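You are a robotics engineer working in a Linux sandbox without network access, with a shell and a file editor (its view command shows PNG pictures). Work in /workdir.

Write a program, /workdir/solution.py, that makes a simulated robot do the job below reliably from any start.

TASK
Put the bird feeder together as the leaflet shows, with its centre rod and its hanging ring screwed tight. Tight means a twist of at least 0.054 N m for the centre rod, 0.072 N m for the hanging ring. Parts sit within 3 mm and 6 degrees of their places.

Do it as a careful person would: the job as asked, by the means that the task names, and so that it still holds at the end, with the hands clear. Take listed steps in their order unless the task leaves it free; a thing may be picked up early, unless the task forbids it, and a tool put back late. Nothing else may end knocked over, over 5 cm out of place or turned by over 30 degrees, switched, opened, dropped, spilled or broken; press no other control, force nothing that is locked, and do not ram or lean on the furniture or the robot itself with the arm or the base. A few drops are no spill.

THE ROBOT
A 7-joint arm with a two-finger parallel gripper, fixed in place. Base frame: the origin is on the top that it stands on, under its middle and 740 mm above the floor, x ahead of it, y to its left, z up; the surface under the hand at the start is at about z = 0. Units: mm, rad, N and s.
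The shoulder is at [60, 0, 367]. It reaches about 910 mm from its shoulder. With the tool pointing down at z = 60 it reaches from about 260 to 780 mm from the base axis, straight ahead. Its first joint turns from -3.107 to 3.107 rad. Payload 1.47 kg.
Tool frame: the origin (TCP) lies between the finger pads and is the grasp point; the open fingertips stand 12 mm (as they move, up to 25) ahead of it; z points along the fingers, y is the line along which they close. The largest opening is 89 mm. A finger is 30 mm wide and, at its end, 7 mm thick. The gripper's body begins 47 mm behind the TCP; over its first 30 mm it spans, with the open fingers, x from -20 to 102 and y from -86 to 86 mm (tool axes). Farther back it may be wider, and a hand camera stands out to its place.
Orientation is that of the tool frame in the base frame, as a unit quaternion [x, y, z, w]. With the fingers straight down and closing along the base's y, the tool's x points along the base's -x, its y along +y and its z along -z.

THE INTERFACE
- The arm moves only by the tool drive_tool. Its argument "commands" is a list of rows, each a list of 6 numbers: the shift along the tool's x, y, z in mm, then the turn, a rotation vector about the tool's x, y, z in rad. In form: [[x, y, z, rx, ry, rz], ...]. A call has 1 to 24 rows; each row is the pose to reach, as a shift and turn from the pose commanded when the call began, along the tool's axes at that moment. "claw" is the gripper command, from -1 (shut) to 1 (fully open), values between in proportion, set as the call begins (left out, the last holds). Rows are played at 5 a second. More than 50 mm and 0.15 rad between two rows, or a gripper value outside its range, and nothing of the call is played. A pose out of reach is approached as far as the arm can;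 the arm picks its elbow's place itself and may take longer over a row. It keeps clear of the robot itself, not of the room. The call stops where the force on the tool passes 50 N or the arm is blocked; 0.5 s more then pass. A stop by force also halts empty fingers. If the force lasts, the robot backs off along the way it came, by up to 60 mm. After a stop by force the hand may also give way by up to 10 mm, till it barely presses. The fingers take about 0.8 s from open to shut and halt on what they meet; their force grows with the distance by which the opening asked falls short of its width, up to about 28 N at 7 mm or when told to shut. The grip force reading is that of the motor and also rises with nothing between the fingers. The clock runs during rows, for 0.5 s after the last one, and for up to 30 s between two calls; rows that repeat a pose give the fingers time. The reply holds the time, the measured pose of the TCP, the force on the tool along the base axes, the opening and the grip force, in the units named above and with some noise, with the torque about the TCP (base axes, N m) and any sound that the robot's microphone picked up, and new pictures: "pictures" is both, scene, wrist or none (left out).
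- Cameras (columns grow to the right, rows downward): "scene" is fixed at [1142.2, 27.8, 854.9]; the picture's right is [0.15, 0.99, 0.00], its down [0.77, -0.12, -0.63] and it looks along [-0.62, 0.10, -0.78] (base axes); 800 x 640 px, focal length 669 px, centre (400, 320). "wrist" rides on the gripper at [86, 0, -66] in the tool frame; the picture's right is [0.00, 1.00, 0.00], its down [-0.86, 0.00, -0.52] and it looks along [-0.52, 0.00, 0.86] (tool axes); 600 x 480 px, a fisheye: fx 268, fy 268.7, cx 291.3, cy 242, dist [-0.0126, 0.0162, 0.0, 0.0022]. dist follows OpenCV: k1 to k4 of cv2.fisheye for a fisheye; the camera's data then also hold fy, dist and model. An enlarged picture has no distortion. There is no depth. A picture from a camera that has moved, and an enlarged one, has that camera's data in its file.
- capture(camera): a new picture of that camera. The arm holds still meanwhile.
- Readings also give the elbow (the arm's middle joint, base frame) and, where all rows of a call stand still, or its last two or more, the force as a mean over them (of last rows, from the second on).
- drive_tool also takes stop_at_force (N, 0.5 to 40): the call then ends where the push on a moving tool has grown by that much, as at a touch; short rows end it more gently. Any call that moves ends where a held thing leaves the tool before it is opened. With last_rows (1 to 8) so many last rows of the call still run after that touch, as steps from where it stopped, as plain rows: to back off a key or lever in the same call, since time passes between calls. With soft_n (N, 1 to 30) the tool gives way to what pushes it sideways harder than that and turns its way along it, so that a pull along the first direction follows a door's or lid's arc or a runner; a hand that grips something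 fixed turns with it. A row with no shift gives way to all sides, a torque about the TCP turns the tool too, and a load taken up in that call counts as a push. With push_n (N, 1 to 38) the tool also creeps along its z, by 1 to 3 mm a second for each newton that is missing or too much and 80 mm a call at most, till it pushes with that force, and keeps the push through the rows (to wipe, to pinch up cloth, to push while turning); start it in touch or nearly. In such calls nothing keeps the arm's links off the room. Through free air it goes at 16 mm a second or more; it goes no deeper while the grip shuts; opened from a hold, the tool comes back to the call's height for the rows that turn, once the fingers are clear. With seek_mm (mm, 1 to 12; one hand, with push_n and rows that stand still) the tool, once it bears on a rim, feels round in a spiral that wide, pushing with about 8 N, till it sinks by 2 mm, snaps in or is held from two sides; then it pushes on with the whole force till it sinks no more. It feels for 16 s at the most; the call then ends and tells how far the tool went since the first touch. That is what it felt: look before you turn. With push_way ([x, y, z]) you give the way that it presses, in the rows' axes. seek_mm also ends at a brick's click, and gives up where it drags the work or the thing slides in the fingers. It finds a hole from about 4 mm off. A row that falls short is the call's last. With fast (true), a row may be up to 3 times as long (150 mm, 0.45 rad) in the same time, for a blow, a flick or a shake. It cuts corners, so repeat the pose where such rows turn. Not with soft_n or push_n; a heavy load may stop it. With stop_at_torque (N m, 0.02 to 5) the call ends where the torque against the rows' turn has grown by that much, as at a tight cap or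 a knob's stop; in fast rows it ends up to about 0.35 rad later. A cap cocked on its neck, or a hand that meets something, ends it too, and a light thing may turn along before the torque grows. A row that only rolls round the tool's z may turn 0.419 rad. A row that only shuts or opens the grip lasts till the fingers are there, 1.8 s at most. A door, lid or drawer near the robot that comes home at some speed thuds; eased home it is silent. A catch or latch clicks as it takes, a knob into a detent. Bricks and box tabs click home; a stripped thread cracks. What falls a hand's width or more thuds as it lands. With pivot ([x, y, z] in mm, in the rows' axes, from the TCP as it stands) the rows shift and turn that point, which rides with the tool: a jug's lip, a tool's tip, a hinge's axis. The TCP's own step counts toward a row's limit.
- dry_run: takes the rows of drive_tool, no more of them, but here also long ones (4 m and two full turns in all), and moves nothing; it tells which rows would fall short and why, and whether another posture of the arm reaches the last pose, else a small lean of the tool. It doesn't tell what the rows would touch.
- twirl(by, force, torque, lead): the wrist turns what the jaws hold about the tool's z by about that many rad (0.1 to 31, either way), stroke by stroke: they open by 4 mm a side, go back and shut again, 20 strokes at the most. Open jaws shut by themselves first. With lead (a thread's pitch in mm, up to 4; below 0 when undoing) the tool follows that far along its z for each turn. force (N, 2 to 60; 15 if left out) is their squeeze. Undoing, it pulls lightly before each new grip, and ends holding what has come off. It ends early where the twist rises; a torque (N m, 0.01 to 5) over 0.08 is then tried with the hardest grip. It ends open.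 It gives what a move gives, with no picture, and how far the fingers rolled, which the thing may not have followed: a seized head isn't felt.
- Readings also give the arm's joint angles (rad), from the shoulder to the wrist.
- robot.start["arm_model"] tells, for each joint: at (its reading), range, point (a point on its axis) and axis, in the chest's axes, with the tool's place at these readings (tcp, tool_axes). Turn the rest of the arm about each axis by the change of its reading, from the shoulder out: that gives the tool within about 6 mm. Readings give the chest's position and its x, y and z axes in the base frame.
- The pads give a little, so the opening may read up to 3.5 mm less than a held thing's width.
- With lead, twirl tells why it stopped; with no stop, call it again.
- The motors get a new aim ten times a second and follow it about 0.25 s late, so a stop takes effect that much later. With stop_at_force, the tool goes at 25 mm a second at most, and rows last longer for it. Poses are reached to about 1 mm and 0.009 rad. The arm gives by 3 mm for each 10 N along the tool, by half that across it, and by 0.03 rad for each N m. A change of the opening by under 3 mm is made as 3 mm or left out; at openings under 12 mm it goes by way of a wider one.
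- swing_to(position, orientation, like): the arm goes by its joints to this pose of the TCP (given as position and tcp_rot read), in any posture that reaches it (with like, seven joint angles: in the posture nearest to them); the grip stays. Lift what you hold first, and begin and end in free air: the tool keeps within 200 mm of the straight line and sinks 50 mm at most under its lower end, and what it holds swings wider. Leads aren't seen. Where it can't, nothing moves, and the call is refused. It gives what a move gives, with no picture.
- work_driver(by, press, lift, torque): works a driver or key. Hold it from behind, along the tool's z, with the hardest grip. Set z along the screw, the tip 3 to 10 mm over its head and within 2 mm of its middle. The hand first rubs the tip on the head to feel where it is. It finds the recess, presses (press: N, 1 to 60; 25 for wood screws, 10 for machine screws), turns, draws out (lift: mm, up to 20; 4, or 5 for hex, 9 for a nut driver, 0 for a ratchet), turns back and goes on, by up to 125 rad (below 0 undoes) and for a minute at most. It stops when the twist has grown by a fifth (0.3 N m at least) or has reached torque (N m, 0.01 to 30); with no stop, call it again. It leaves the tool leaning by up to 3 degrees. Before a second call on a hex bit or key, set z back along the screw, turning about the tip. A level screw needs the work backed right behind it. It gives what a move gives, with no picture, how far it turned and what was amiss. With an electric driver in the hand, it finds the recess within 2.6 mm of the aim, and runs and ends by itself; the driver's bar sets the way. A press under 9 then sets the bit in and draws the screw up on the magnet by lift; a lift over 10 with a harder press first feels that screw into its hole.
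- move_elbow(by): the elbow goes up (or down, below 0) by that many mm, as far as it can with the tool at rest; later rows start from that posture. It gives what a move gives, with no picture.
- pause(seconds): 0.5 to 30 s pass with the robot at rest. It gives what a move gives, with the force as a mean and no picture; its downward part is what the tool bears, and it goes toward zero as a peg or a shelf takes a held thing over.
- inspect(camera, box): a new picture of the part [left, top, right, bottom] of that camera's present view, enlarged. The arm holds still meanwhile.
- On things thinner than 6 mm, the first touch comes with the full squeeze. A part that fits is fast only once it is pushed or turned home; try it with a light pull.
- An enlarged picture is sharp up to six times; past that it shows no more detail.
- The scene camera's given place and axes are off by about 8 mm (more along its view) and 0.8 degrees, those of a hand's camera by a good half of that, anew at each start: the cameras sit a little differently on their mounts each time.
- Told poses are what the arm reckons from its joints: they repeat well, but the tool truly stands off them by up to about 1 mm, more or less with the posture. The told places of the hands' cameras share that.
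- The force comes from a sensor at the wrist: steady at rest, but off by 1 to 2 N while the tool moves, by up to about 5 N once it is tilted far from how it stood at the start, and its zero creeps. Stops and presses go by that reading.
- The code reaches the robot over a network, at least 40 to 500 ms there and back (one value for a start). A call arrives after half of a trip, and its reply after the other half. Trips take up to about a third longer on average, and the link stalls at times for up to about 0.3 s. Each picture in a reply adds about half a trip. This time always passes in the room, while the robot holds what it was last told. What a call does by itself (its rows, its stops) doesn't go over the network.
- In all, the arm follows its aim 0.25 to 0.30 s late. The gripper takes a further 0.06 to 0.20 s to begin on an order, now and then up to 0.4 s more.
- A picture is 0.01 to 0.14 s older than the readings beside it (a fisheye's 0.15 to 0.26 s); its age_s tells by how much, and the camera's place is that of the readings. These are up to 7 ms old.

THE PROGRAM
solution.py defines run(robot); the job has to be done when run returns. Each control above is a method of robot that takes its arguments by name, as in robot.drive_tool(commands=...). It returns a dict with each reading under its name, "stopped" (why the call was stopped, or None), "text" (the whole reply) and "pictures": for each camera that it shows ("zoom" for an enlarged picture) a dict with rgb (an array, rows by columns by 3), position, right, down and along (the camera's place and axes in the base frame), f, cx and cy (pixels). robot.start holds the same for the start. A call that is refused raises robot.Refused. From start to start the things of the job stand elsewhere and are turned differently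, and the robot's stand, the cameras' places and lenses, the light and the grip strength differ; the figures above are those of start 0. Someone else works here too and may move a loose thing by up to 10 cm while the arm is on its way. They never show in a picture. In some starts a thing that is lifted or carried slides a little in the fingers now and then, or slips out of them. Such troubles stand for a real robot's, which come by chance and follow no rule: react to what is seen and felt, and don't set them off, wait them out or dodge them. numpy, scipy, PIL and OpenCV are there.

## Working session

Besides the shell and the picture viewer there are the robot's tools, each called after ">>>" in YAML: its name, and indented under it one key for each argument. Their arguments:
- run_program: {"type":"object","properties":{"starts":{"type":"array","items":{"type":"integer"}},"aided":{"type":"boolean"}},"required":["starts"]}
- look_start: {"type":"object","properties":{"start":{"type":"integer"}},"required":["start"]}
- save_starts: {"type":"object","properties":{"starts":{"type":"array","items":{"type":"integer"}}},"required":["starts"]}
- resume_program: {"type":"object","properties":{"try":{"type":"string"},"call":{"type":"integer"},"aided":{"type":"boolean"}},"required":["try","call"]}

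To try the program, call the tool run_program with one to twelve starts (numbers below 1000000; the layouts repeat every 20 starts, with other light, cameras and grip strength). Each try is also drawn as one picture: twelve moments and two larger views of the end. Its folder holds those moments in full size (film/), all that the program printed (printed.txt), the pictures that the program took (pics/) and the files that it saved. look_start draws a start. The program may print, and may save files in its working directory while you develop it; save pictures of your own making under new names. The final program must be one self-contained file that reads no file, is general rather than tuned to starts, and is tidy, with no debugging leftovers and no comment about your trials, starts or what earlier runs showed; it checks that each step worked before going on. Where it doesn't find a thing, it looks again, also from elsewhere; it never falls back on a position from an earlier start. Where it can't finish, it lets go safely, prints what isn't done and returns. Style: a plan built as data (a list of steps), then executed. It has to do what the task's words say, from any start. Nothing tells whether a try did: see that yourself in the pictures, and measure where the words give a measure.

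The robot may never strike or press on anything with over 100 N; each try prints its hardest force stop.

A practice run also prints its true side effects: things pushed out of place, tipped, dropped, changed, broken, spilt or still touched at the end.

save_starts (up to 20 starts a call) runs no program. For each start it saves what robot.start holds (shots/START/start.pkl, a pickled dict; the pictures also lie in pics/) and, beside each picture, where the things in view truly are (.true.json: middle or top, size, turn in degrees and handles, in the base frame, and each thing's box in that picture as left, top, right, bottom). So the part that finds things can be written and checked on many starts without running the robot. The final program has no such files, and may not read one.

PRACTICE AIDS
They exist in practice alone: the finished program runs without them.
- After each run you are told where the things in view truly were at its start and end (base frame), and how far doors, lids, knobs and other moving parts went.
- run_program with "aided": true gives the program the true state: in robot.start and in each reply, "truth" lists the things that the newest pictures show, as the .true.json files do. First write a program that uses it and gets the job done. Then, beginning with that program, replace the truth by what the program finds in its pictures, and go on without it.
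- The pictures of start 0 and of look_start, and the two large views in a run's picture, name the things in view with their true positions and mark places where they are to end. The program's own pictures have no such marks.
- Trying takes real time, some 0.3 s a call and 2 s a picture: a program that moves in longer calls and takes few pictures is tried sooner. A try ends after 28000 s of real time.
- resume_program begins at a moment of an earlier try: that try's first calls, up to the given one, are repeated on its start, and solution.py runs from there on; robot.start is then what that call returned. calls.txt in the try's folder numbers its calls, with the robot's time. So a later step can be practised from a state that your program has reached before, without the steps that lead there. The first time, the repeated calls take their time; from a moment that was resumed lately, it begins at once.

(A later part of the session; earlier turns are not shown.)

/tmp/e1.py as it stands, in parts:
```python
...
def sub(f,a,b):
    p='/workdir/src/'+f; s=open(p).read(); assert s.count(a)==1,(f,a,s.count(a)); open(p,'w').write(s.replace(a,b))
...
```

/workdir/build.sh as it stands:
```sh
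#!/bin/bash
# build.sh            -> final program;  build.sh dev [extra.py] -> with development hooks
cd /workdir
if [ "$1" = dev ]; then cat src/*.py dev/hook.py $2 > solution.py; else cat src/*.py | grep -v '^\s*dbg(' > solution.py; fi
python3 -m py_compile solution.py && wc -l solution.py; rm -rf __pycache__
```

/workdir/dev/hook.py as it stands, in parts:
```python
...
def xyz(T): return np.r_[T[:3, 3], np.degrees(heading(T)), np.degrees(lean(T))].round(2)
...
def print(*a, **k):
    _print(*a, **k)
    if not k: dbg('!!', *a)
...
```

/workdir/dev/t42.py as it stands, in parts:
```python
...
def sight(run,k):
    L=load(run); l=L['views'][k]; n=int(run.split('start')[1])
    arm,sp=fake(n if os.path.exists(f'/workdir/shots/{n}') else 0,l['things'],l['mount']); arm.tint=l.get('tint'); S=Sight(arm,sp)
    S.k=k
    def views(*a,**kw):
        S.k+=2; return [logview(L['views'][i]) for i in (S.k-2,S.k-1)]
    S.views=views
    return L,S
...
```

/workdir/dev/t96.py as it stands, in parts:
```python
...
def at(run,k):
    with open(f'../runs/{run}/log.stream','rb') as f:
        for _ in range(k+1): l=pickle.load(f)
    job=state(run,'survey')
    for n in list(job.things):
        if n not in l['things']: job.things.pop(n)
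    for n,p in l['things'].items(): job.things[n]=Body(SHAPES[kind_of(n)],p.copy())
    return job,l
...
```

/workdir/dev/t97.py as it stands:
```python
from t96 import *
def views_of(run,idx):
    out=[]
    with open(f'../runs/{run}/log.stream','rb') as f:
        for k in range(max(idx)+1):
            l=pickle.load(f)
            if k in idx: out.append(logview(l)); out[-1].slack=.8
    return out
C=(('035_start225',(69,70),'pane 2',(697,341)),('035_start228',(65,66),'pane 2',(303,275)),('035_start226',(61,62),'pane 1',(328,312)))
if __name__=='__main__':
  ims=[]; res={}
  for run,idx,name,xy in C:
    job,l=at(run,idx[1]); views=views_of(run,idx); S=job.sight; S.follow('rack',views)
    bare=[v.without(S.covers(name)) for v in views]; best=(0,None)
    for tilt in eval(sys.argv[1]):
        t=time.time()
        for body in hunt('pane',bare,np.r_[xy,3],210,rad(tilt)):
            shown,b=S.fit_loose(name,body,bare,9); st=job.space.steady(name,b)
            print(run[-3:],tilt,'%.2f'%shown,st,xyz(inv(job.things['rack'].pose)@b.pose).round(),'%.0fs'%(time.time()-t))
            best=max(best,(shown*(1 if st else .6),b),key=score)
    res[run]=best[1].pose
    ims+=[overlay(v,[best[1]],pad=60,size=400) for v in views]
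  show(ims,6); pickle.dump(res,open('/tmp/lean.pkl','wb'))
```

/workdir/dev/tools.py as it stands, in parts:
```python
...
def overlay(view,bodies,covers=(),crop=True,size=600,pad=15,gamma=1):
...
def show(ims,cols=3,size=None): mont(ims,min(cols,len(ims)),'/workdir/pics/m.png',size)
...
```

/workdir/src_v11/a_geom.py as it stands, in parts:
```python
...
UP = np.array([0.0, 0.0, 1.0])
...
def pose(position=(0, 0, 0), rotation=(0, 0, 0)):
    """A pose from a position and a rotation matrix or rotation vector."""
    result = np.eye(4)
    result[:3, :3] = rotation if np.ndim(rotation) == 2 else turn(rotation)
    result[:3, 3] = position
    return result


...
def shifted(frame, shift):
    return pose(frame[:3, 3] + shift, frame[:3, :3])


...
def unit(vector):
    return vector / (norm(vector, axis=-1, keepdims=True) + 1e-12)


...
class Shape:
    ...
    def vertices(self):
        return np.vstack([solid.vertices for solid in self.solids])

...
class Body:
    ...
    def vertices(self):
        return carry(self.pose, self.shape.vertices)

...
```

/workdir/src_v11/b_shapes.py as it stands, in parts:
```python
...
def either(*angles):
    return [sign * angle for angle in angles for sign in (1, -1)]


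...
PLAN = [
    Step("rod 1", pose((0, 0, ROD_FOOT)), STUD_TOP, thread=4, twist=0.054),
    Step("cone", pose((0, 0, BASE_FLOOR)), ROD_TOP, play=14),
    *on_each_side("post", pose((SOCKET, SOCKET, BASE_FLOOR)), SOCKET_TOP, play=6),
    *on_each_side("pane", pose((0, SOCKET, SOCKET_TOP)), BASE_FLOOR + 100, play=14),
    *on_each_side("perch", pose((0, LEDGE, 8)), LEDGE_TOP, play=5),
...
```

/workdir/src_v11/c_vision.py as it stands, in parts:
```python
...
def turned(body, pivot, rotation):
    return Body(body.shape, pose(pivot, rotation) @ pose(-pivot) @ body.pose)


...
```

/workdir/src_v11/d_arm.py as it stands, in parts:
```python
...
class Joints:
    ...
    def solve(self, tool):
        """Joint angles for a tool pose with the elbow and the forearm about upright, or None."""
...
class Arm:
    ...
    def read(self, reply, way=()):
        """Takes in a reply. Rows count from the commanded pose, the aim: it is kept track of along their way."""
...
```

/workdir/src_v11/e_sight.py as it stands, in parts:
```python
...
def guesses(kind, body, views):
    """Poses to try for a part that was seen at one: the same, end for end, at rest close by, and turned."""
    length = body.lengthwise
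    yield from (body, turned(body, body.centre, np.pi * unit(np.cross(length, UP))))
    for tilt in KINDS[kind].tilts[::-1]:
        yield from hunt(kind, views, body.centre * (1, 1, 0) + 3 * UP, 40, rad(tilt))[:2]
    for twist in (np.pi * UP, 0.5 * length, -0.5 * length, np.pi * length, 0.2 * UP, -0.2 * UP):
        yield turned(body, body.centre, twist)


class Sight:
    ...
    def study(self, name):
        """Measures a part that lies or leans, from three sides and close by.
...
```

>>> run_program:
  starts: [230,240,243,245,248]

```text
start 230: the program ran to its end; ended at 819 s after 381 calls; force stops 0; side effects: none; picture: runs/036_start230/film.png
truly, at the start (base frame, mm): feeder base middle [558.0, 88.0, 13.0], turned 130.0 degrees; seed cone middle [800.0, 39.0, 21.0], turned 134.0 degrees; grooved post middle [500.0, 326.0, 54.0], turned 134.0 degrees; clear pane middle [228.0, 298.0, 44.0], turned 134.0 degrees; perch middle [324.0, 198.0, 25.0], turned 134.0 degrees; grooved post middle [466.0, 361.0, 54.0], turned 134.0 degrees; clear pane middle [262.0, 330.0, 44.0], turned 134.0 degrees; perch middle [358.0, 231.0, 25.0], turned 134.0 degrees; grooved post middle [433.0, 395.0, 54.0], turned 134.0 degrees; clear pane middle [296.0, 363.0, 44.0], turned 134.0 degrees; perch middle [392.0, 264.0, 25.0], turned 134.0 degrees; grooved post middle [400.0, 430.0, 54.0], turned 134.0 degrees; clear pane middle [330.0, 396.0, 44.0], turned 134.0 degrees; perch middle [449.0, 435.0, 25.0], turned -40.0 degrees; top frame middle [888.0, -59.0, 16.0], turned 134.0 degrees; copper roof middle [713.0, -87.0, 24.0], turned 134.0 degrees
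truly, at the end (base frame, mm): feeder base middle [558.0, 88.0, 13.0], turned 128.0 degrees; seed cone middle [800.0, 39.0, 21.0], turned 134.0 degrees; grooved post middle [564.0, 144.0, 58.0], turned 128.0 degrees; clear pane middle [589.0, 113.0, 66.0], turned -52.0 degrees; perch middle [323.0, 199.0, 25.0], turned 133.0 degrees; grooved post middle [551.0, 31.0, 58.0], turned 128.0 degrees; clear pane middle [526.0, 62.0, 66.0], turned -52.0 degrees; perch middle [357.0, 231.0, 25.0], turned 133.0 degrees; grooved post middle [501.0, 94.0, 58.0], turned 128.0 degrees; clear pane middle [583.0, 56.0, 66.0], turned -142.0 degrees; perch middle [392.0, 264.0, 25.0], turned 133.0 degrees; grooved post middle [614.0, 81.0, 58.0], turned 128.0 degrees; clear pane middle [533.0, 119.0, 66.0], turned 38.0 degrees; perch middle [451.0, 434.0, 25.0], turned -40.0 degrees; top frame middle [888.0, -59.0, 16.0], turned 134.0 degrees; copper roof middle [713.0, -87.0, 24.0], turned 134.0 degrees
drops ['pane 2']
LET FALL pane 2 [294. 361.  92.] from 51
pane 2: let fall
failed []
calls 381 pictures 97 real 1297 s cpu 204 s MB 365

start 240: the program ran to its end; ended at 897 s after 369 calls; force stops 0; side effects: none; picture: runs/036_start240/film.png
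truly, at the start (base frame, mm): feeder base middle [503.0, 42.0, 13.0], turned 139.0 degrees; seed cone middle [729.0, -30.0, 21.0], turned 133.0 degrees; grooved post middle [431.0, 255.0, 54.0], turned 135.0 degrees; clear pane middle [160.0, 221.0, 44.0], turned 135.0 degrees; perch middle [258.0, 124.0, 25.0], turned 135.0 degrees; grooved post middle [397.0, 289.0, 54.0], turned 135.0 degrees; clear pane middle [194.0, 255.0, 44.0], turned 135.0 degrees; perch middle [291.0, 157.0, 25.0], turned 135.0 degrees; grooved post middle [363.0, 323.0, 54.0], turned 135.0 degrees; clear pane middle [227.0, 288.0, 44.0], turned 135.0 degrees; perch middle [325.0, 190.0, 25.0], turned 135.0 degrees; grooved post middle [329.0, 356.0, 54.0], turned 135.0 degrees; clear pane middle [260.0, 321.0, 44.0], turned 135.0 degrees; perch middle [358.0, 224.0, 25.0], turned 135.0 degrees; top frame middle [815.0, -130.0, 16.0], turned 133.0 degrees; copper roof middle [640.0, -154.0, 24.0], turned 133.0 degrees
truly, at the end (base frame, mm): feeder base middle [504.0, 41.0, 13.0], turned 138.0 degrees; seed cone middle [729.0, -30.0, 21.0], turned 133.0 degrees; grooved post middle [500.0, 98.0, 58.0], turned 138.0 degrees; clear pane middle [530.0, 70.0, 66.0], turned 138.0 degrees; perch middle [258.0, 124.0, 25.0], turned 135.0 degrees; grooved post middle [507.0, -15.0, 58.0], turned 48.0 degrees; clear pane middle [478.0, 11.0, 66.0], turned -41.0 degrees; perch middle [291.0, 157.0, 25.0], turned 135.0 degrees; grooved post middle [447.0, 38.0, 58.0], turned 138.0 degrees; clear pane middle [534.0, 15.0, 66.0], turned 48.0 degrees; perch middle [324.0, 190.0, 25.0], turned 135.0 degrees; grooved post middle [560.0, 45.0, 58.0], turned 138.0 degrees; clear pane middle [474.0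, 68.0, 66.0], turned 48.0 degrees; perch middle [358.0, 223.0, 25.0], turned 135.0 degrees; top frame middle [815.0, -130.0, 16.0], turned 133.0 degrees; copper roof middle [640.0, -154.0, 24.0], turned 133.0 degrees
drops ['pane 2']
LET FALL pane 2 [216. 288.  87.] from 47
pane 2: let fall
pane 2: the part is not where it was seen
pane 2: the part slipped out of the fingers
failed []
calls 367 pictures 95 real 1396 s cpu 286 s MB 409

start 243: the program ran to its end; ended at 785 s after 332 calls; force stops 0; side effects: none; picture: runs/036_start243/film.png
truly, at the start (base frame, mm): feeder base middle [571.0, 108.0, 13.0], turned 132.0 degrees; seed cone middle [801.0, 42.0, 21.0], turned 128.0 degrees; grooved post middle [502.0, 325.0, 54.0], turned 135.0 degrees; clear pane middle [231.0, 292.0, 44.0], turned 135.0 degrees; perch middle [329.0, 195.0, 25.0], turned 135.0 degrees; grooved post middle [468.0, 359.0, 54.0], turned 135.0 degrees; clear pane middle [264.0, 325.0, 44.0], turned 135.0 degrees; perch middle [362.0, 228.0, 25.0], turned 135.0 degrees; grooved post middle [434.0, 393.0, 54.0], turned 135.0 degrees; clear pane middle [298.0, 359.0, 44.0], turned 135.0 degrees; perch middle [395.0, 261.0, 25.0], turned 135.0 degrees; grooved post middle [400.0, 427.0, 54.0], turned 135.0 degrees; clear pane middle [331.0, 392.0, 44.0], turned 135.0 degrees; perch middle [428.0, 294.0, 25.0], turned 135.0 degrees; top frame middle [878.0, -65.0, 16.0], turned 128.0 degrees; copper roof middle [701.0, -74.0, 24.0], turned 128.0 degrees
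truly, at the end (base frame, mm): feeder base middle [572.0, 107.0, 13.0], turned 130.0 degrees; seed cone middle [801.0, 42.0, 21.0], turned 128.0 degrees; grooved post middle [577.0, 163.0, 58.0], turned 129.0 degrees; clear pane middle [602.0, 132.0, 66.0], turned -50.0 degrees; perch middle [329.0, 195.0, 25.0], turned 135.0 degrees; grooved post middle [566.0, 50.0, 58.0], turned 130.0 degrees; clear pane middle [541.0, 81.0, 66.0], turned -50.0 degrees; perch middle [362.0, 228.0, 25.0], turned 135.0 degrees; grooved post middle [515.0, 112.0, 58.0], turned 129.0 degrees; clear pane middle [597.0, 75.0, 66.0], turned 40.0 degrees; perch middle [395.0, 261.0, 25.0], turned 135.0 degrees; grooved post middle [628.0, 102.0, 58.0], turned 130.0 degrees; clear pane middle [547.0, 138.0, 66.0], turned 40.0 degrees; perch middle [428.0, 294.0, 25.0], turned 135.0 degrees; top frame middle [878.0, -65.0, 16.0], turned 128.0 degrees; copper roof middle [701.0, -74.0, 24.0], turned 128.0 degrees
drops ['pane 2']
LET FALL pane 2 [294. 354. 101.] from 61
pane 2: let fall
failed []
calls 332 pictures 85 real 1218 s cpu 163 s MB 342

start 245: the program ran to its end; ended at 1043 s after 381 calls; force stops 0; side effects: none; picture: runs/036_start245/film.png
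truly, at the start (base frame, mm): feeder base middle [426.0, 63.0, 13.0], turned 38.0 degrees; seed cone middle [382.0, -157.0, 21.0], turned 46.0 degrees; grooved post middle [679.0, 134.0, 54.0], turned 45.0 degrees; clear pane middle [646.0, 405.0, 44.0], turned 45.0 degrees; perch middle [569.0, 434.0, 5.0], turned -124.0 degrees; grooved post middle [713.0, 168.0, 54.0], turned 45.0 degrees; clear pane middle [679.0, 372.0, 44.0], turned 45.0 degrees; perch middle [581.0, 274.0, 25.0], turned 45.0 degrees; grooved post middle [747.0, 202.0, 54.0], turned 45.0 degrees; clear pane middle [712.0, 339.0, 44.0], turned 45.0 degrees; perch middle [614.0, 241.0, 25.0], turned 45.0 degrees; grooved post middle [781.0, 236.0, 54.0], turned 45.0 degrees; clear pane middle [745.0, 305.0, 44.0], turned 45.0 degrees; perch middle [648.0, 208.0, 25.0], turned 45.0 degrees; top frame middle [287.0, -249.0, 16.0], turned 46.0 degrees; copper roof middle [254.0, -75.0, 24.0], turned 46.0 degrees
truly, at the end (base frame, mm): feeder base middle [426.0, 62.0, 13.0], turned 37.0 degrees; seed cone middle [382.0, -157.0, 21.0], turned 46.0 degrees; grooved post middle [434.0, 118.0, 58.0], turned 37.0 degrees; clear pane middle [402.0, 94.0, 66.0], turned 36.0 degrees; perch middle [569.0, 434.0, 5.0], turned -124.0 degrees; grooved post middle [417.0, 6.0, 58.0], turned 37.0 degrees; clear pane middle [449.0, 30.0, 66.0], turned 36.0 degrees; perch middle [581.0, 274.0, 25.0], turned 45.0 degrees; grooved post middle [370.0, 70.0, 58.0], turned 37.0 degrees; clear pane middle [710.0, 341.0, 44.0], turned 45.0 degrees; perch middle [614.0, 241.0, 25.0], turned 45.0 degrees; grooved post middle [482.0, 54.0, 58.0], turned 126.0 degrees; clear pane middle [728.0, 323.0, 46.0], turned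 45.0 degrees; perch middle [648.0, 208.0, 25.0], turned 45.0 degrees; top frame middle [287.0, -249.0, 16.0], turned 46.0 degrees; copper roof middle [254.0, -75.0, 24.0], turned 46.0 degrees
drops ['pane 1']
LET FALL pane 1 [745. 302.  83.] from 43
pane 1: let fall
pane 1: no grip is in reach
pane 2: no grip is in reach
pane 3: no grip is in reach
pane 3: no grip is in reach
pane 3: the fingers closed on nothing
pane 3: the fingers closed on nothing
FAILED pane 3
failed ['pane']
calls 381 pictures 100 real 1759 s cpu 588 s MB 428

start 248: the program ran to its end; ended at 1077 s after 491 calls; force stops 0; side effects: none; picture: runs/036_start248/film.png
truly, at the start (base frame, mm): feeder base middle [553.0, 12.0, 13.0], turned 134.0 degrees; seed cone middle [787.0, -32.0, 21.0], turned 137.0 degrees; grooved post middle [502.0, 255.0, 54.0], turned 135.0 degrees; clear pane middle [231.0, 221.0, 44.0], turned 135.0 degrees; perch middle [329.0, 124.0, 25.0], turned 135.0 degrees; grooved post middle [468.0, 289.0, 54.0], turned 135.0 degrees; clear pane middle [264.0, 255.0, 44.0], turned 135.0 degrees; perch middle [362.0, 157.0, 25.0], turned 135.0 degrees; grooved post middle [434.0, 323.0, 54.0], turned 135.0 degrees; clear pane middle [298.0, 288.0, 44.0], turned 135.0 degrees; perch middle [224.0, 104.0, 5.0], turned 131.0 degrees; grooved post middle [400.0, 356.0, 54.0], turned 135.0 degrees; clear pane middle [331.0, 321.0, 44.0], turned 135.0 degrees; perch middle [428.0, 224.0, 25.0], turned 135.0 degrees; top frame middle [881.0, -125.0, 16.0], turned 137.0 degrees; copper roof middle [708.0, -162.0, 24.0], turned 137.0 degrees
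truly, at the end (base frame, mm): feeder base middle [553.0, 12.0, 13.0], turned 134.0 degrees; seed cone middle [787.0, -32.0, 21.0], turned 137.0 degrees; grooved post middle [554.0, 68.0, 58.0], turned 134.0 degrees; clear pane middle [231.0, 221.0, 44.0], turned 135.0 degrees; perch middle [329.0, 124.0, 25.0], turned 135.0 degrees; grooved post middle [552.0, -45.0, 58.0], turned 44.0 degrees; clear pane middle [264.0, 255.0, 44.0], turned 135.0 degrees; perch middle [362.0, 157.0, 25.0], turned 135.0 degrees; grooved post middle [497.0, 13.0, 58.0], turned 134.0 degrees; clear pane middle [298.0, 288.0, 44.0], turned 135.0 degrees; perch middle [224.0, 104.0, 5.0], turned 131.0 degrees; grooved post middle [610.0, 11.0, 58.0], turned 134.0 degrees; clear pane middle [479.0, 137.0, 36.0], turned -166.0 degrees; perch middle [429.0, 224.0, 25.0], turned 135.0 degrees; top frame middle [881.0, -125.0, 16.0], turned 137.0 degrees; copper roof middle [708.0, -162.0, 24.0], turned 137.0 degrees
drops ['pane 1']
LET FALL pane 1 [333. 318.  75.] from 35
pane 1: let fall
pane 1: the part does not show in its place
pane 1: the part does not go in
pane 1: the part does not go in
pane 1: the part does not go in
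pane 1: the part does not go in
pane 1: the part does not go in
pane 1: the part does not go in
pane 1: the part was set down
FAILED pane 1
failed ['pane']
calls 491 pictures 87 real 1872 s cpu 468 s MB 391
```

```bash
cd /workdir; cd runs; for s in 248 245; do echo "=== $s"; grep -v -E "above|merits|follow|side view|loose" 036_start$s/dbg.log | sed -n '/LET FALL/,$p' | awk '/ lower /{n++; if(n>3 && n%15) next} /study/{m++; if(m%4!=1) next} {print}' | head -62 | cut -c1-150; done
```

```text
=== 248
#192 p45 !! LET FALL pane 1 [333. 318.  75.] from 35
#195 p45 !! pane 1: let fall
#201 p47 spot pane 1 0.59 [330.9  321.04   4.05 134.89   4.14]
#207 p49 spot pane 1 0.76 [331.59 321.37   3.97 135.     3.85]
#207 p49 plan pane 1 final grip 3 [329.69 331.6   91.7  138.23]
#212 p51 !! pane 1: the part does not show in its place
#218 p53 spot pane 1 0.52 [195.24 383.72  -0.42  44.61  79.51]
#224 p55 spot pane 1 0.69 [282.54 367.44   3.92 135.1   14.94]
#233 p58 study pane 1 0.51 [290.79 360.92   4.01 134.67  14.5 ] [283.45 367.73  42.73] True
#233 p58 study pane 1 0.62 [284.91 366.93   2.16 134.65  14.46] [277.58 373.72  40.89] True
#233 p58 study pane 1 0.35 [283.22 368.59   0.   136.15   0.  ] [283.22 368.59  40.  ] True
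#233 p58 plan pane 1 final grip 3 [263.24 387.5   86.3  133.96]
#238 p59 confirm pane 1 0.87 [-0.67 -0.04  0.01 -0.13]
#241 p59 gap 2.9 [-0.4  1.  -1.7]
#248 p62 load 0.76 [  2.68 -12.38   0.31] [0.54 0.43 0.44] ['0.85/175', '0.61/110']
#248 p62 replan (False, 'rack')
#254 p65 load 0.77 [-0.89  0.79  0.32] [-0.03  0.42 -0.52] ['0.89/146', '0.65/135']
#256 p65 lower [ 0.33  0.14 13.77] [ 0.   0.8 -0.9]
#258 p65 lower [ 0.88  0.08 13.77] [-0.5  0.6 -1. ]
#260 p65 lower [ 0.4   1.04 13.98] [-0.6  0.6 -0.6]
#284 p65 lower [ 0.27 -2.05 13.68] [ 0.   0.6 -1.1]
#284 p65 !! pane 1: the part does not go in
#290 p68 load 0.80 [-0.18  0.05  0.18] [-0.21  0.23  0.6 ] ['0.95/146', '0.65/136']
#320 p68 lower [ 0.25 -1.71 13.75] [-0.1  0.8 -1.6]
#320 p68 !! pane 1: the part does not go in
#326 p71 load 0.83 [-0.    1.51 -0.11] [ 0.08 -0.17  0.76] ['0.92/145', '0.74/136']
#356 p71 lower [ 0.54 -1.56 12.81] [-0.6  0.8 -1.2]
#356 p71 !! pane 1: the part does not go in
#357 p71 replan (False, 'rack')
#362 p74 load 0.84 [-0.02  0.18 -0.01] [0.01 0.01 0.22] ['0.92/151', '0.75/136']
#392 p74 lower [ 0.41 -2.23 12.66] [ 0.2  0.7 -0.8]
#392 p74 !! pane 1: the part does not go in
#398 p77 load 0.84 [-0.24  0.67  0.03] [ 0.    0.02 -0.15] ['0.92/152', '0.76/135']
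#428 p77 lower [ 0.33 -1.88 11.96] [-0.6  0.7 -0.7]
#428 p77 !! pane 1: the part does not go in
#434 p80 load 0.84 [-0.03 -0.27  0.  ] [ 0.05 -0.07  0.01] ['0.93/152', '0.73/135']
#464 p80 lower [-0.47 -1.88 12.11] [-0.2  0.7 -0.9]
#464 p80 !! pane 1: the part does not go in
#472 p80 !! pane 1: the part was set down
#478 p82 spot pane 1 0.44 [329.3  320.94   4.09 135.33   2.49]
#484 p84 spot pane 1 0.44 [329.3  320.94   4.09 135.33   2.49]
#490 p86 spot pane 1 0.71 [477.57 139.48   0.91 104.25   4.06]
#490 p86 !! FAILED pane 1
#491 p86 !! failed ['pane']
#491 p86 !! calls 491 pictures 87 real 1872 s cpu 468 s MB 391
=== 245
#195 p45 !! LET FALL pane 1 [745. 302.  83.] from 43
#198 p45 !! pane 1: let fall
#204 p47 spot pane 1 0.70 [729.75 322.01   4.59  44.16  21.78]
#213 p50 study pane 1 0.86 [745.14 304.19  15.46  44.67  39.76] [727.21 322.44  46.21] True
#213 p50 study pane 1 0.86 [712.27 337.89   3.53  44.46   5.61] [709.48 340.62  43.34] True
#213 p50 study pane 1 0.58 [730.46 316.09  12.6   44.49  26.79] [718.51 329.59  48.31] False
#213 p50 !! pane 1: no grip is in reach
#213 p50 plan pane 1 base grip 6 [636.62 396.99  94.8   44.55]
#221 p52 gap 2.9 [0.6 0.2 0.2]
#228 p55 load 0.88 [-0.35  0.4  -0.25] [-0.16  0.63  0.29] ['0.84/150', '0.93/115']
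#232 p55 lower [ 1.22  0.15 -0.9 ] [ 0.  -0.2  0.1]
#237 p57 plan pane 1 final grip 3 [456.45  35.3  113.75  36.12]
#245 p59 gap 3.2 [0.1 1.1 1.6]
#253 p62 load 1.00 [-1.48  0.15 -0.66] [-0.48 -0.25  0.1 ] ['1.00/163', '0.98/43']
#257 p62 lower [-0.13 -0.66  0.37] [0.1 0.2 2.4]
#262 p64 == pane 1 call 262 real 968
#271 p67 study pane 2 0.78 [744.24 305.6   23.8   44.56  44.1 ] [724.69 325.41  52.52] False
#271 p67 study pane 2 0.87 [712.22 337.11   3.94  44.81   6.15] [709.51 340.43  43.71] True
#271 p67 study pane 2 0.44 [748.48 304.01  19.64  38.75  63.06] [723.09 329.04  37.76] True
#271 p67 !! pane 2: no grip is in reach
#271 p67 plan pane 2 final grip 6 [669.64 362.86  94.8   44.54]
#279 p69 gap 2.9 [0.  0.6 0.3]
#286 p72 load 0.88 [-0.08  0.57  0.05] [-0.38  0.48  0.2 ] ['0.81/150', '0.97/115']
#290 p72 lower [ 0.74  0.15 -0.23] [0.4 0.7 0.3]
#295 p74 == pane 2 call 295 real 1140
#304 p77 !! pane 3: no grip is in reach
#304 p77 !! pane 3: no grip is in reach
#310 p79 spot pane 3 0.80 [678.75 371.27   4.32  44.47   0.09]
#310 p79 plan pane 3 final grip 6 [669.92 362.61  95.1   44.47]
#318 p81 gap 0.0 [0.4 0.1 0.6]
#321 p81 !! pane 3: the fingers closed on nothing
#327 p83 spot pane 3 0.53 [575.47 387.23  11.37  44.28   7.16]
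#333 p85 spot pane 3 0.63 [678.27 371.29   4.61  44.48   0.22]
#339 p87 spot pane 3 0.63 [678.27 371.29   4.61  44.48   0.22]
#345 p89 spot pane 3 0.63 [678.27 371.29   4.61  44.48   0.22]
#345 p89 plan pane 3 final grip 6 [669.9  362.67  95.44  44.41]
#353 p91 gap 0.0 [-0.6  1.1  0.3]
#356 p91 !! pane 3: the fingers closed on nothing
#362 p93 spot pane 3 0.52 [521.38 386.76   5.2  133.7   87.57]
#368 p95 spot pane 3 0.52 [521.38 386.76   5.2  133.7   87.57]
#374 p97 spot pane 3 0.52 [521.38 386.76   5.2  133.7   87.57]
#380 p99 spot pane 3 0.52 [521.38 386.76   5.2  133.7   87.57]
#380 p99 !! FAILED pane 3
#381 p99 !! failed ['pane']
#381 p99 !! calls 381 pictures 100 real 1759 s cpu 588 s MB 428
```

```bash
cd /workdir/runs; for s in 230 240 243; do echo "=== $s"; grep -E "spot pane|!!|plan |gap" 036_start$s/dbg.log | sed -n '/LET FALL/,/== pane 2/p' | head -20 | cut -c1-130; done
```

```text
=== 230
#222 p52 !! LET FALL pane 2 [294. 361.  92.] from 51
#225 p52 !! pane 2: let fall
#231 p54 spot pane 2 0.87 [356.49 421.87  19.26 -44.94  90.62]
#240 p57 plan pane 2 None grip 16 [339.9  405.48  40.37  44.97]
#247 p58 gap 70.8 [-1.4  0.3  0.4]
#277 p66 plan pane 2 rack grip 15 [539.64 280.99  22.8  -44.91]
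#285 p67 gap 70.8 [ 0.9 -0.3  4.9]
#301 p72 plan pane 2 final grip 9 [287.89 373.91  94.59 133.16]
#309 p74 gap 3.1 [ 0.9 -0.6  1.5]
#327 p79 plan pane 3 final grip 3 [257.84 337.36  91.97 133.71]
#334 p81 gap 2.8 [ 0.6 -1.4  2. ]
#342 p84 replan (True, 'base')
#356 p89 plan pane 4 final grip 3 [223.71 306.9   91.97 132.82]
#364 p91 gap 2.8 [ 0.6 -1.3  1.8]
#381 p96 !! failed []
#381 p96 !! calls 381 pictures 97 real 1297 s cpu 204 s MB 365
=== 240
#218 p52 !! LET FALL pane 2 [216. 288.  87.] from 47
#221 p52 !! pane 2: let fall
#227 p54 spot pane 2 0.85 [ 157.82  280.67   14.61 -133.2   100.57]
#236 p57 plan pane 2 rack grip 15 [113.24 323.41  26.11 -42.95]
#241 p58 !! pane 2: the part is not where it was seen
#247 p60 spot pane 2 0.95 [ 110.87  362.95   -0.47 -134.38   91.02]
#256 p63 plan pane 2 rack grip 15 [ 68.44 404.32  22.88 -44.39]
#264 p64 gap 70.7 [-0.1  1.1  2.8]
#279 p69 plan pane 2 final grip 3 [254.75 326.22  92.54 135.05]
#288 p71 gap 2.9 [0.4 0.5 0.5]
#289 p71 !! pane 2: the part slipped out of the fingers
#295 p73 spot pane 2 0.96 [259.83 320.42   3.9  134.85   0.22]
#295 p73 plan pane 2 final grip 3 [253.92 326.52  91.84 134.91]
#303 p75 gap 2.9 [0.4 0.3 0.3]
#319 p80 plan pane 3 final grip 3 [187.2  261.06  91.97 134.99]
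#326 p82 gap 2.9 [0.  0.2 0.7]
#343 p87 plan pane 4 final grip 9 [169.39 211.71  94.47 -45.14]
#351 p89 gap 2.9 [-0.2 -0.2  0.4]
#367 p94 !! failed []
#367 p94 !! calls 367 pictures 95 real 1396 s cpu 286 s MB 409
=== 243
#219 p52 !! LET FALL pane 2 [294. 354. 101.] from 61
#222 p52 !! pane 2: let fall
#228 p54 spot pane 2 0.90 [305.15 341.73   4.78 134.5   32.65]
#237 p57 plan pane 2 rack grip 15 [295.06 331.6   66.67  44.58]
#244 p58 gap 70.8 [0.3 0.9 0.2]
#259 p63 plan pane 2 final grip 9 [282.58 364.28  94.07 131.8 ]
#267 p65 gap 3.2 [0.6 0.8 0.2]
#283 p70 plan pane 3 final grip 3 [258.76 332.12  91.97 134.52]
#290 p72 gap 3.2 [0.5 1.  0.1]
#307 p77 plan pane 4 final grip 3 [225.63 299.04  91.97 134.62]
#315 p79 gap 2.8 [0.4 1.1 0.2]
#332 p84 !! failed []
#332 p84 !! calls 332 pictures 85 real 1218 s cpu 163 s MB 342
```

```bash
cd /workdir; cat > /tmp/e45.py <<'E'
exec(open('/tmp/e1.py').read().split("sub('d_arm.py'")[0])
sub('e_sight.py','''    """Poses to try for a part that was seen at one: the same, end for end, at rest close by, and turned."""
    length = body.lengthwise
    yield from (body, turned(body, body.centre, np.pi * unit(np.cross(length, UP))))
''','''    """Poses to try for a part that was seen at one: the same, end for end, on its side, at rest close by, and turned."""
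    length = body.lengthwise
    yield from (body, turned(body, body.centre, np.pi * unit(np.cross(length, UP))))
    if body.shape.clear:
        for shift in (0, *either(5)):
            yield turned(Body(body.shape, shifted(body.pose, shift * length)), body.centre + shift * length, np.pi / 2 * body.pose[:3, 1])
''')
E
python3 /tmp/e45.py; cd dev; cat > t102.py <<'E'
from t97 import *
run='036_start248'; name='pane 1'
job,l=at(run,58); views=views_of(run,(56,57,58))
for v in views: v.slack=.6
job.sight.views=lambda *a,**k: views
job.sight.study(name); b=job.things[name]; print('RESULT',xyz(b.pose),b.centre,b.vertices[:,2].min(),b.vertices[:,2].max())
print(solve(job,PLAN[6]))
show([overlay(v,[b],pad=60,size=400) for v in views],3)
E
timeout 300 python3 t102.py 2>&1 | cut -c1-140
```

```text
study pane 1 0.51 [290.79 360.92   4.01 134.67  14.5 ] [283.45 367.73  42.73] True
study pane 1 0.50 [290.25 361.21   3.48 -45.34  14.47] [282.93 368.01  42.21] True
study pane 1 0.82 [245.73 405.1   33.47 -45.05  75.33] [272.99 377.64  43.59] True
study pane 1 0.82 [245.8  405.09  33.61 -45.06  75.36] [273.07 377.62  43.72] True
study pane 1 0.82 [245.79 405.11  33.6  -45.06  75.35] [273.05 377.65  43.71] True
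study pane 1 0.14 [293.25 309.08  39.42 171.86 123.54] [295.61 342.34  17.32] True
study pane 1 0.15 [314.52 349.51  43.34 -99.18 122.89] [280.96 348.26  21.62] True
study pane 1 0.62 [284.91 366.93   2.16 134.65  14.46] [277.58 373.72  40.89] True
study pane 1 0.31 [294.14 356.26   4.   134.58   0.  ] [294.14 356.26  44.  ] True
study pane 1 0.44 [280.82 367.89   2.23 -48.81   9.68] [276.77 373.25  41.66] True
study pane 1 0.35 [301.29 350.59   6.31 144.21  26.13] [287.71 361.82  42.22] True
study pane 1 0.35 [283.22 368.59   0.   136.15   0.  ] [283.22 368.59  40.  ] True
study pane 1 0.57 [286.56 365.79   3.58 -45.28  14.52] [279.18 372.57  42.3 ] True
study pane 1 0.50 [291.07 360.66   4.25 134.69  14.5 ] [283.73 367.47  42.98] True
study pane 1 0.49 [291.65 360.31   4.79 134.72  14.53] [284.28 367.12  43.51] True
RESULT [245.79 405.11  34.35 -45.06  75.35] [273.05 377.65  44.46] 0.0 88.92220837427652
['rack/g5', 'F/g3']
```

View /workdir/pics/m.png

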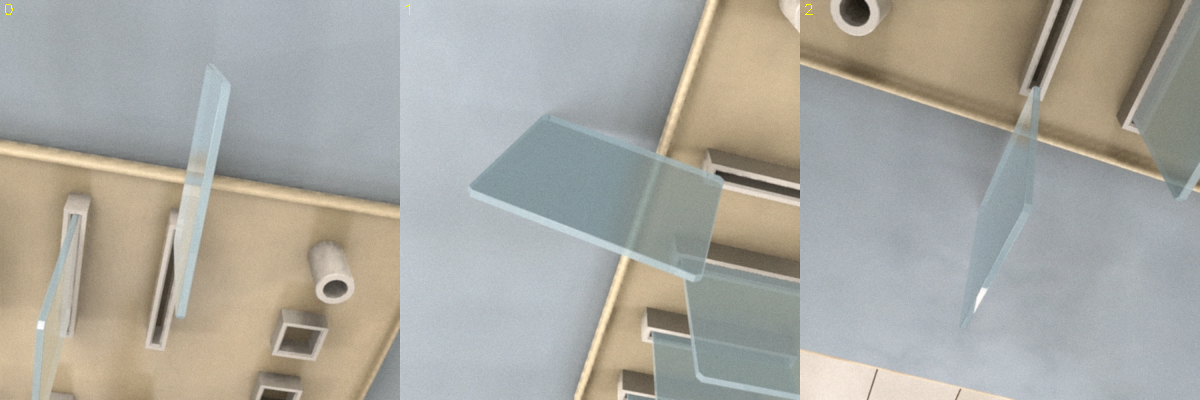

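```bash
cd /workdir; cat > /tmp/e46.py <<'E'
exec(open('/tmp/e1.py').read().split("sub('d_arm.py'")[0])
sub('e_sight.py','''        for shift in (0, *either(5)):
            yield turned(Body(body.shape, shifted(body.pose, shift * length)), body.centre + shift * length, np.pi / 2 * body.pose[:3, 1])
''','''        yield turned(body, body.centre, np.pi / 2 * body.pose[:3, 1])
''')
E
python3 /tmp/e46.py; rm -rf src_v12; cp -r src src_v12; ./build.sh; python3 /tmp/unused.py; grep -n -E "dbg|open\(|pickle|truth|TODO|start [0-9]|run [0-9]|trial" solution.py; grep -n "print(" solution.py; awk 'length>135' solution.py | wc -l; sed -n 1,40p solution.py; python3 -m pyflakes solution.py 2>&1 | head; cd dev; timeout 400 python3 t7.py "[0,5]" 2>&1 | tail -12 | cut -c1-220
```

```text
2265 solution.py
False False 135 5
2213:                print(f"looking round: {trouble}")
2236:                print(f"{name}: {trouble}")
2263:        print(f"stopped: {trouble}")
2265:    print(f"not done: {', '.join(undone)}" if undone else "the feeder is complete")
0
"""Assembles the bird feeder in the order of its leaflet.

The hand camera is calibrated on the feeder base. Every part is found by fitting
its outline to pictures, measured again in the fingers, set in its place by
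sight and touch, and checked there. Units: mm, rad, N. Poses are 4 x 4 matrices.
"""
import collections
import contextlib
import copy
import functools
import itertools
import operator
from dataclasses import dataclass, replace

import cv2
import numpy as np
from scipy.spatial import ConvexHull
from scipy.spatial.transform import Rotation

rad = np.radians
norm = np.linalg.norm
inv = np.linalg.inv
score = operator.itemgetter(0)
UP = np.array([0.0, 0.0, 1.0])
QUARTERS = [k * np.pi / 2 for k in range(4)]


class Trouble(Exception):
    """A step did not work. The message says what was seen or felt; place, where a lost part was last."""

    def __init__(self, message, place=None):
        super().__init__(message)
        self.place = place


# ---------------------------------------------------------------- geometry

def turn(vector):
    return cv2.Rodrigues(np.array(vector, float))[0]

python3.13: No module named pyflakes
start 0 rod 1:F/g0 cone:F/g8 post 1:F/g0 post 2:F/g0 post 3:F/g0 post 4:F/g0 pane 1:F/g3 pane 2:F/g3 pane 3:F/g3 pane 4:F/g3 perch 1:F/g6 perch 2:F/g3 perch 3:F/g5 perch 4:F/g6 frame:F/g23 roof:F/g0 washer:F/g1 ring:F/g0
start 5 rod 1:F/g3 cone:F/g8 post 1:F/g0 post 2:F/g0 post 3:F/g0 post 4:F/g1 pane 1:base/g6>F/g3 pane 2:F/g6 pane 3:F/g6 pane 4:F/g6 perch 1:F/g4 perch 2:F/g3 perch 3:F/g17 perch 4:F/g4 frame:F/g57 roof:F/g6 washer:F/g4 
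```

```bash
cd /workdir; wc -l solution.py; python3 -c "import ast;ast.parse(open('solution.py').read())"; grep -n "dbg\|pickle\|open(" solution.py | head
```

```text
2265 solution.py
```

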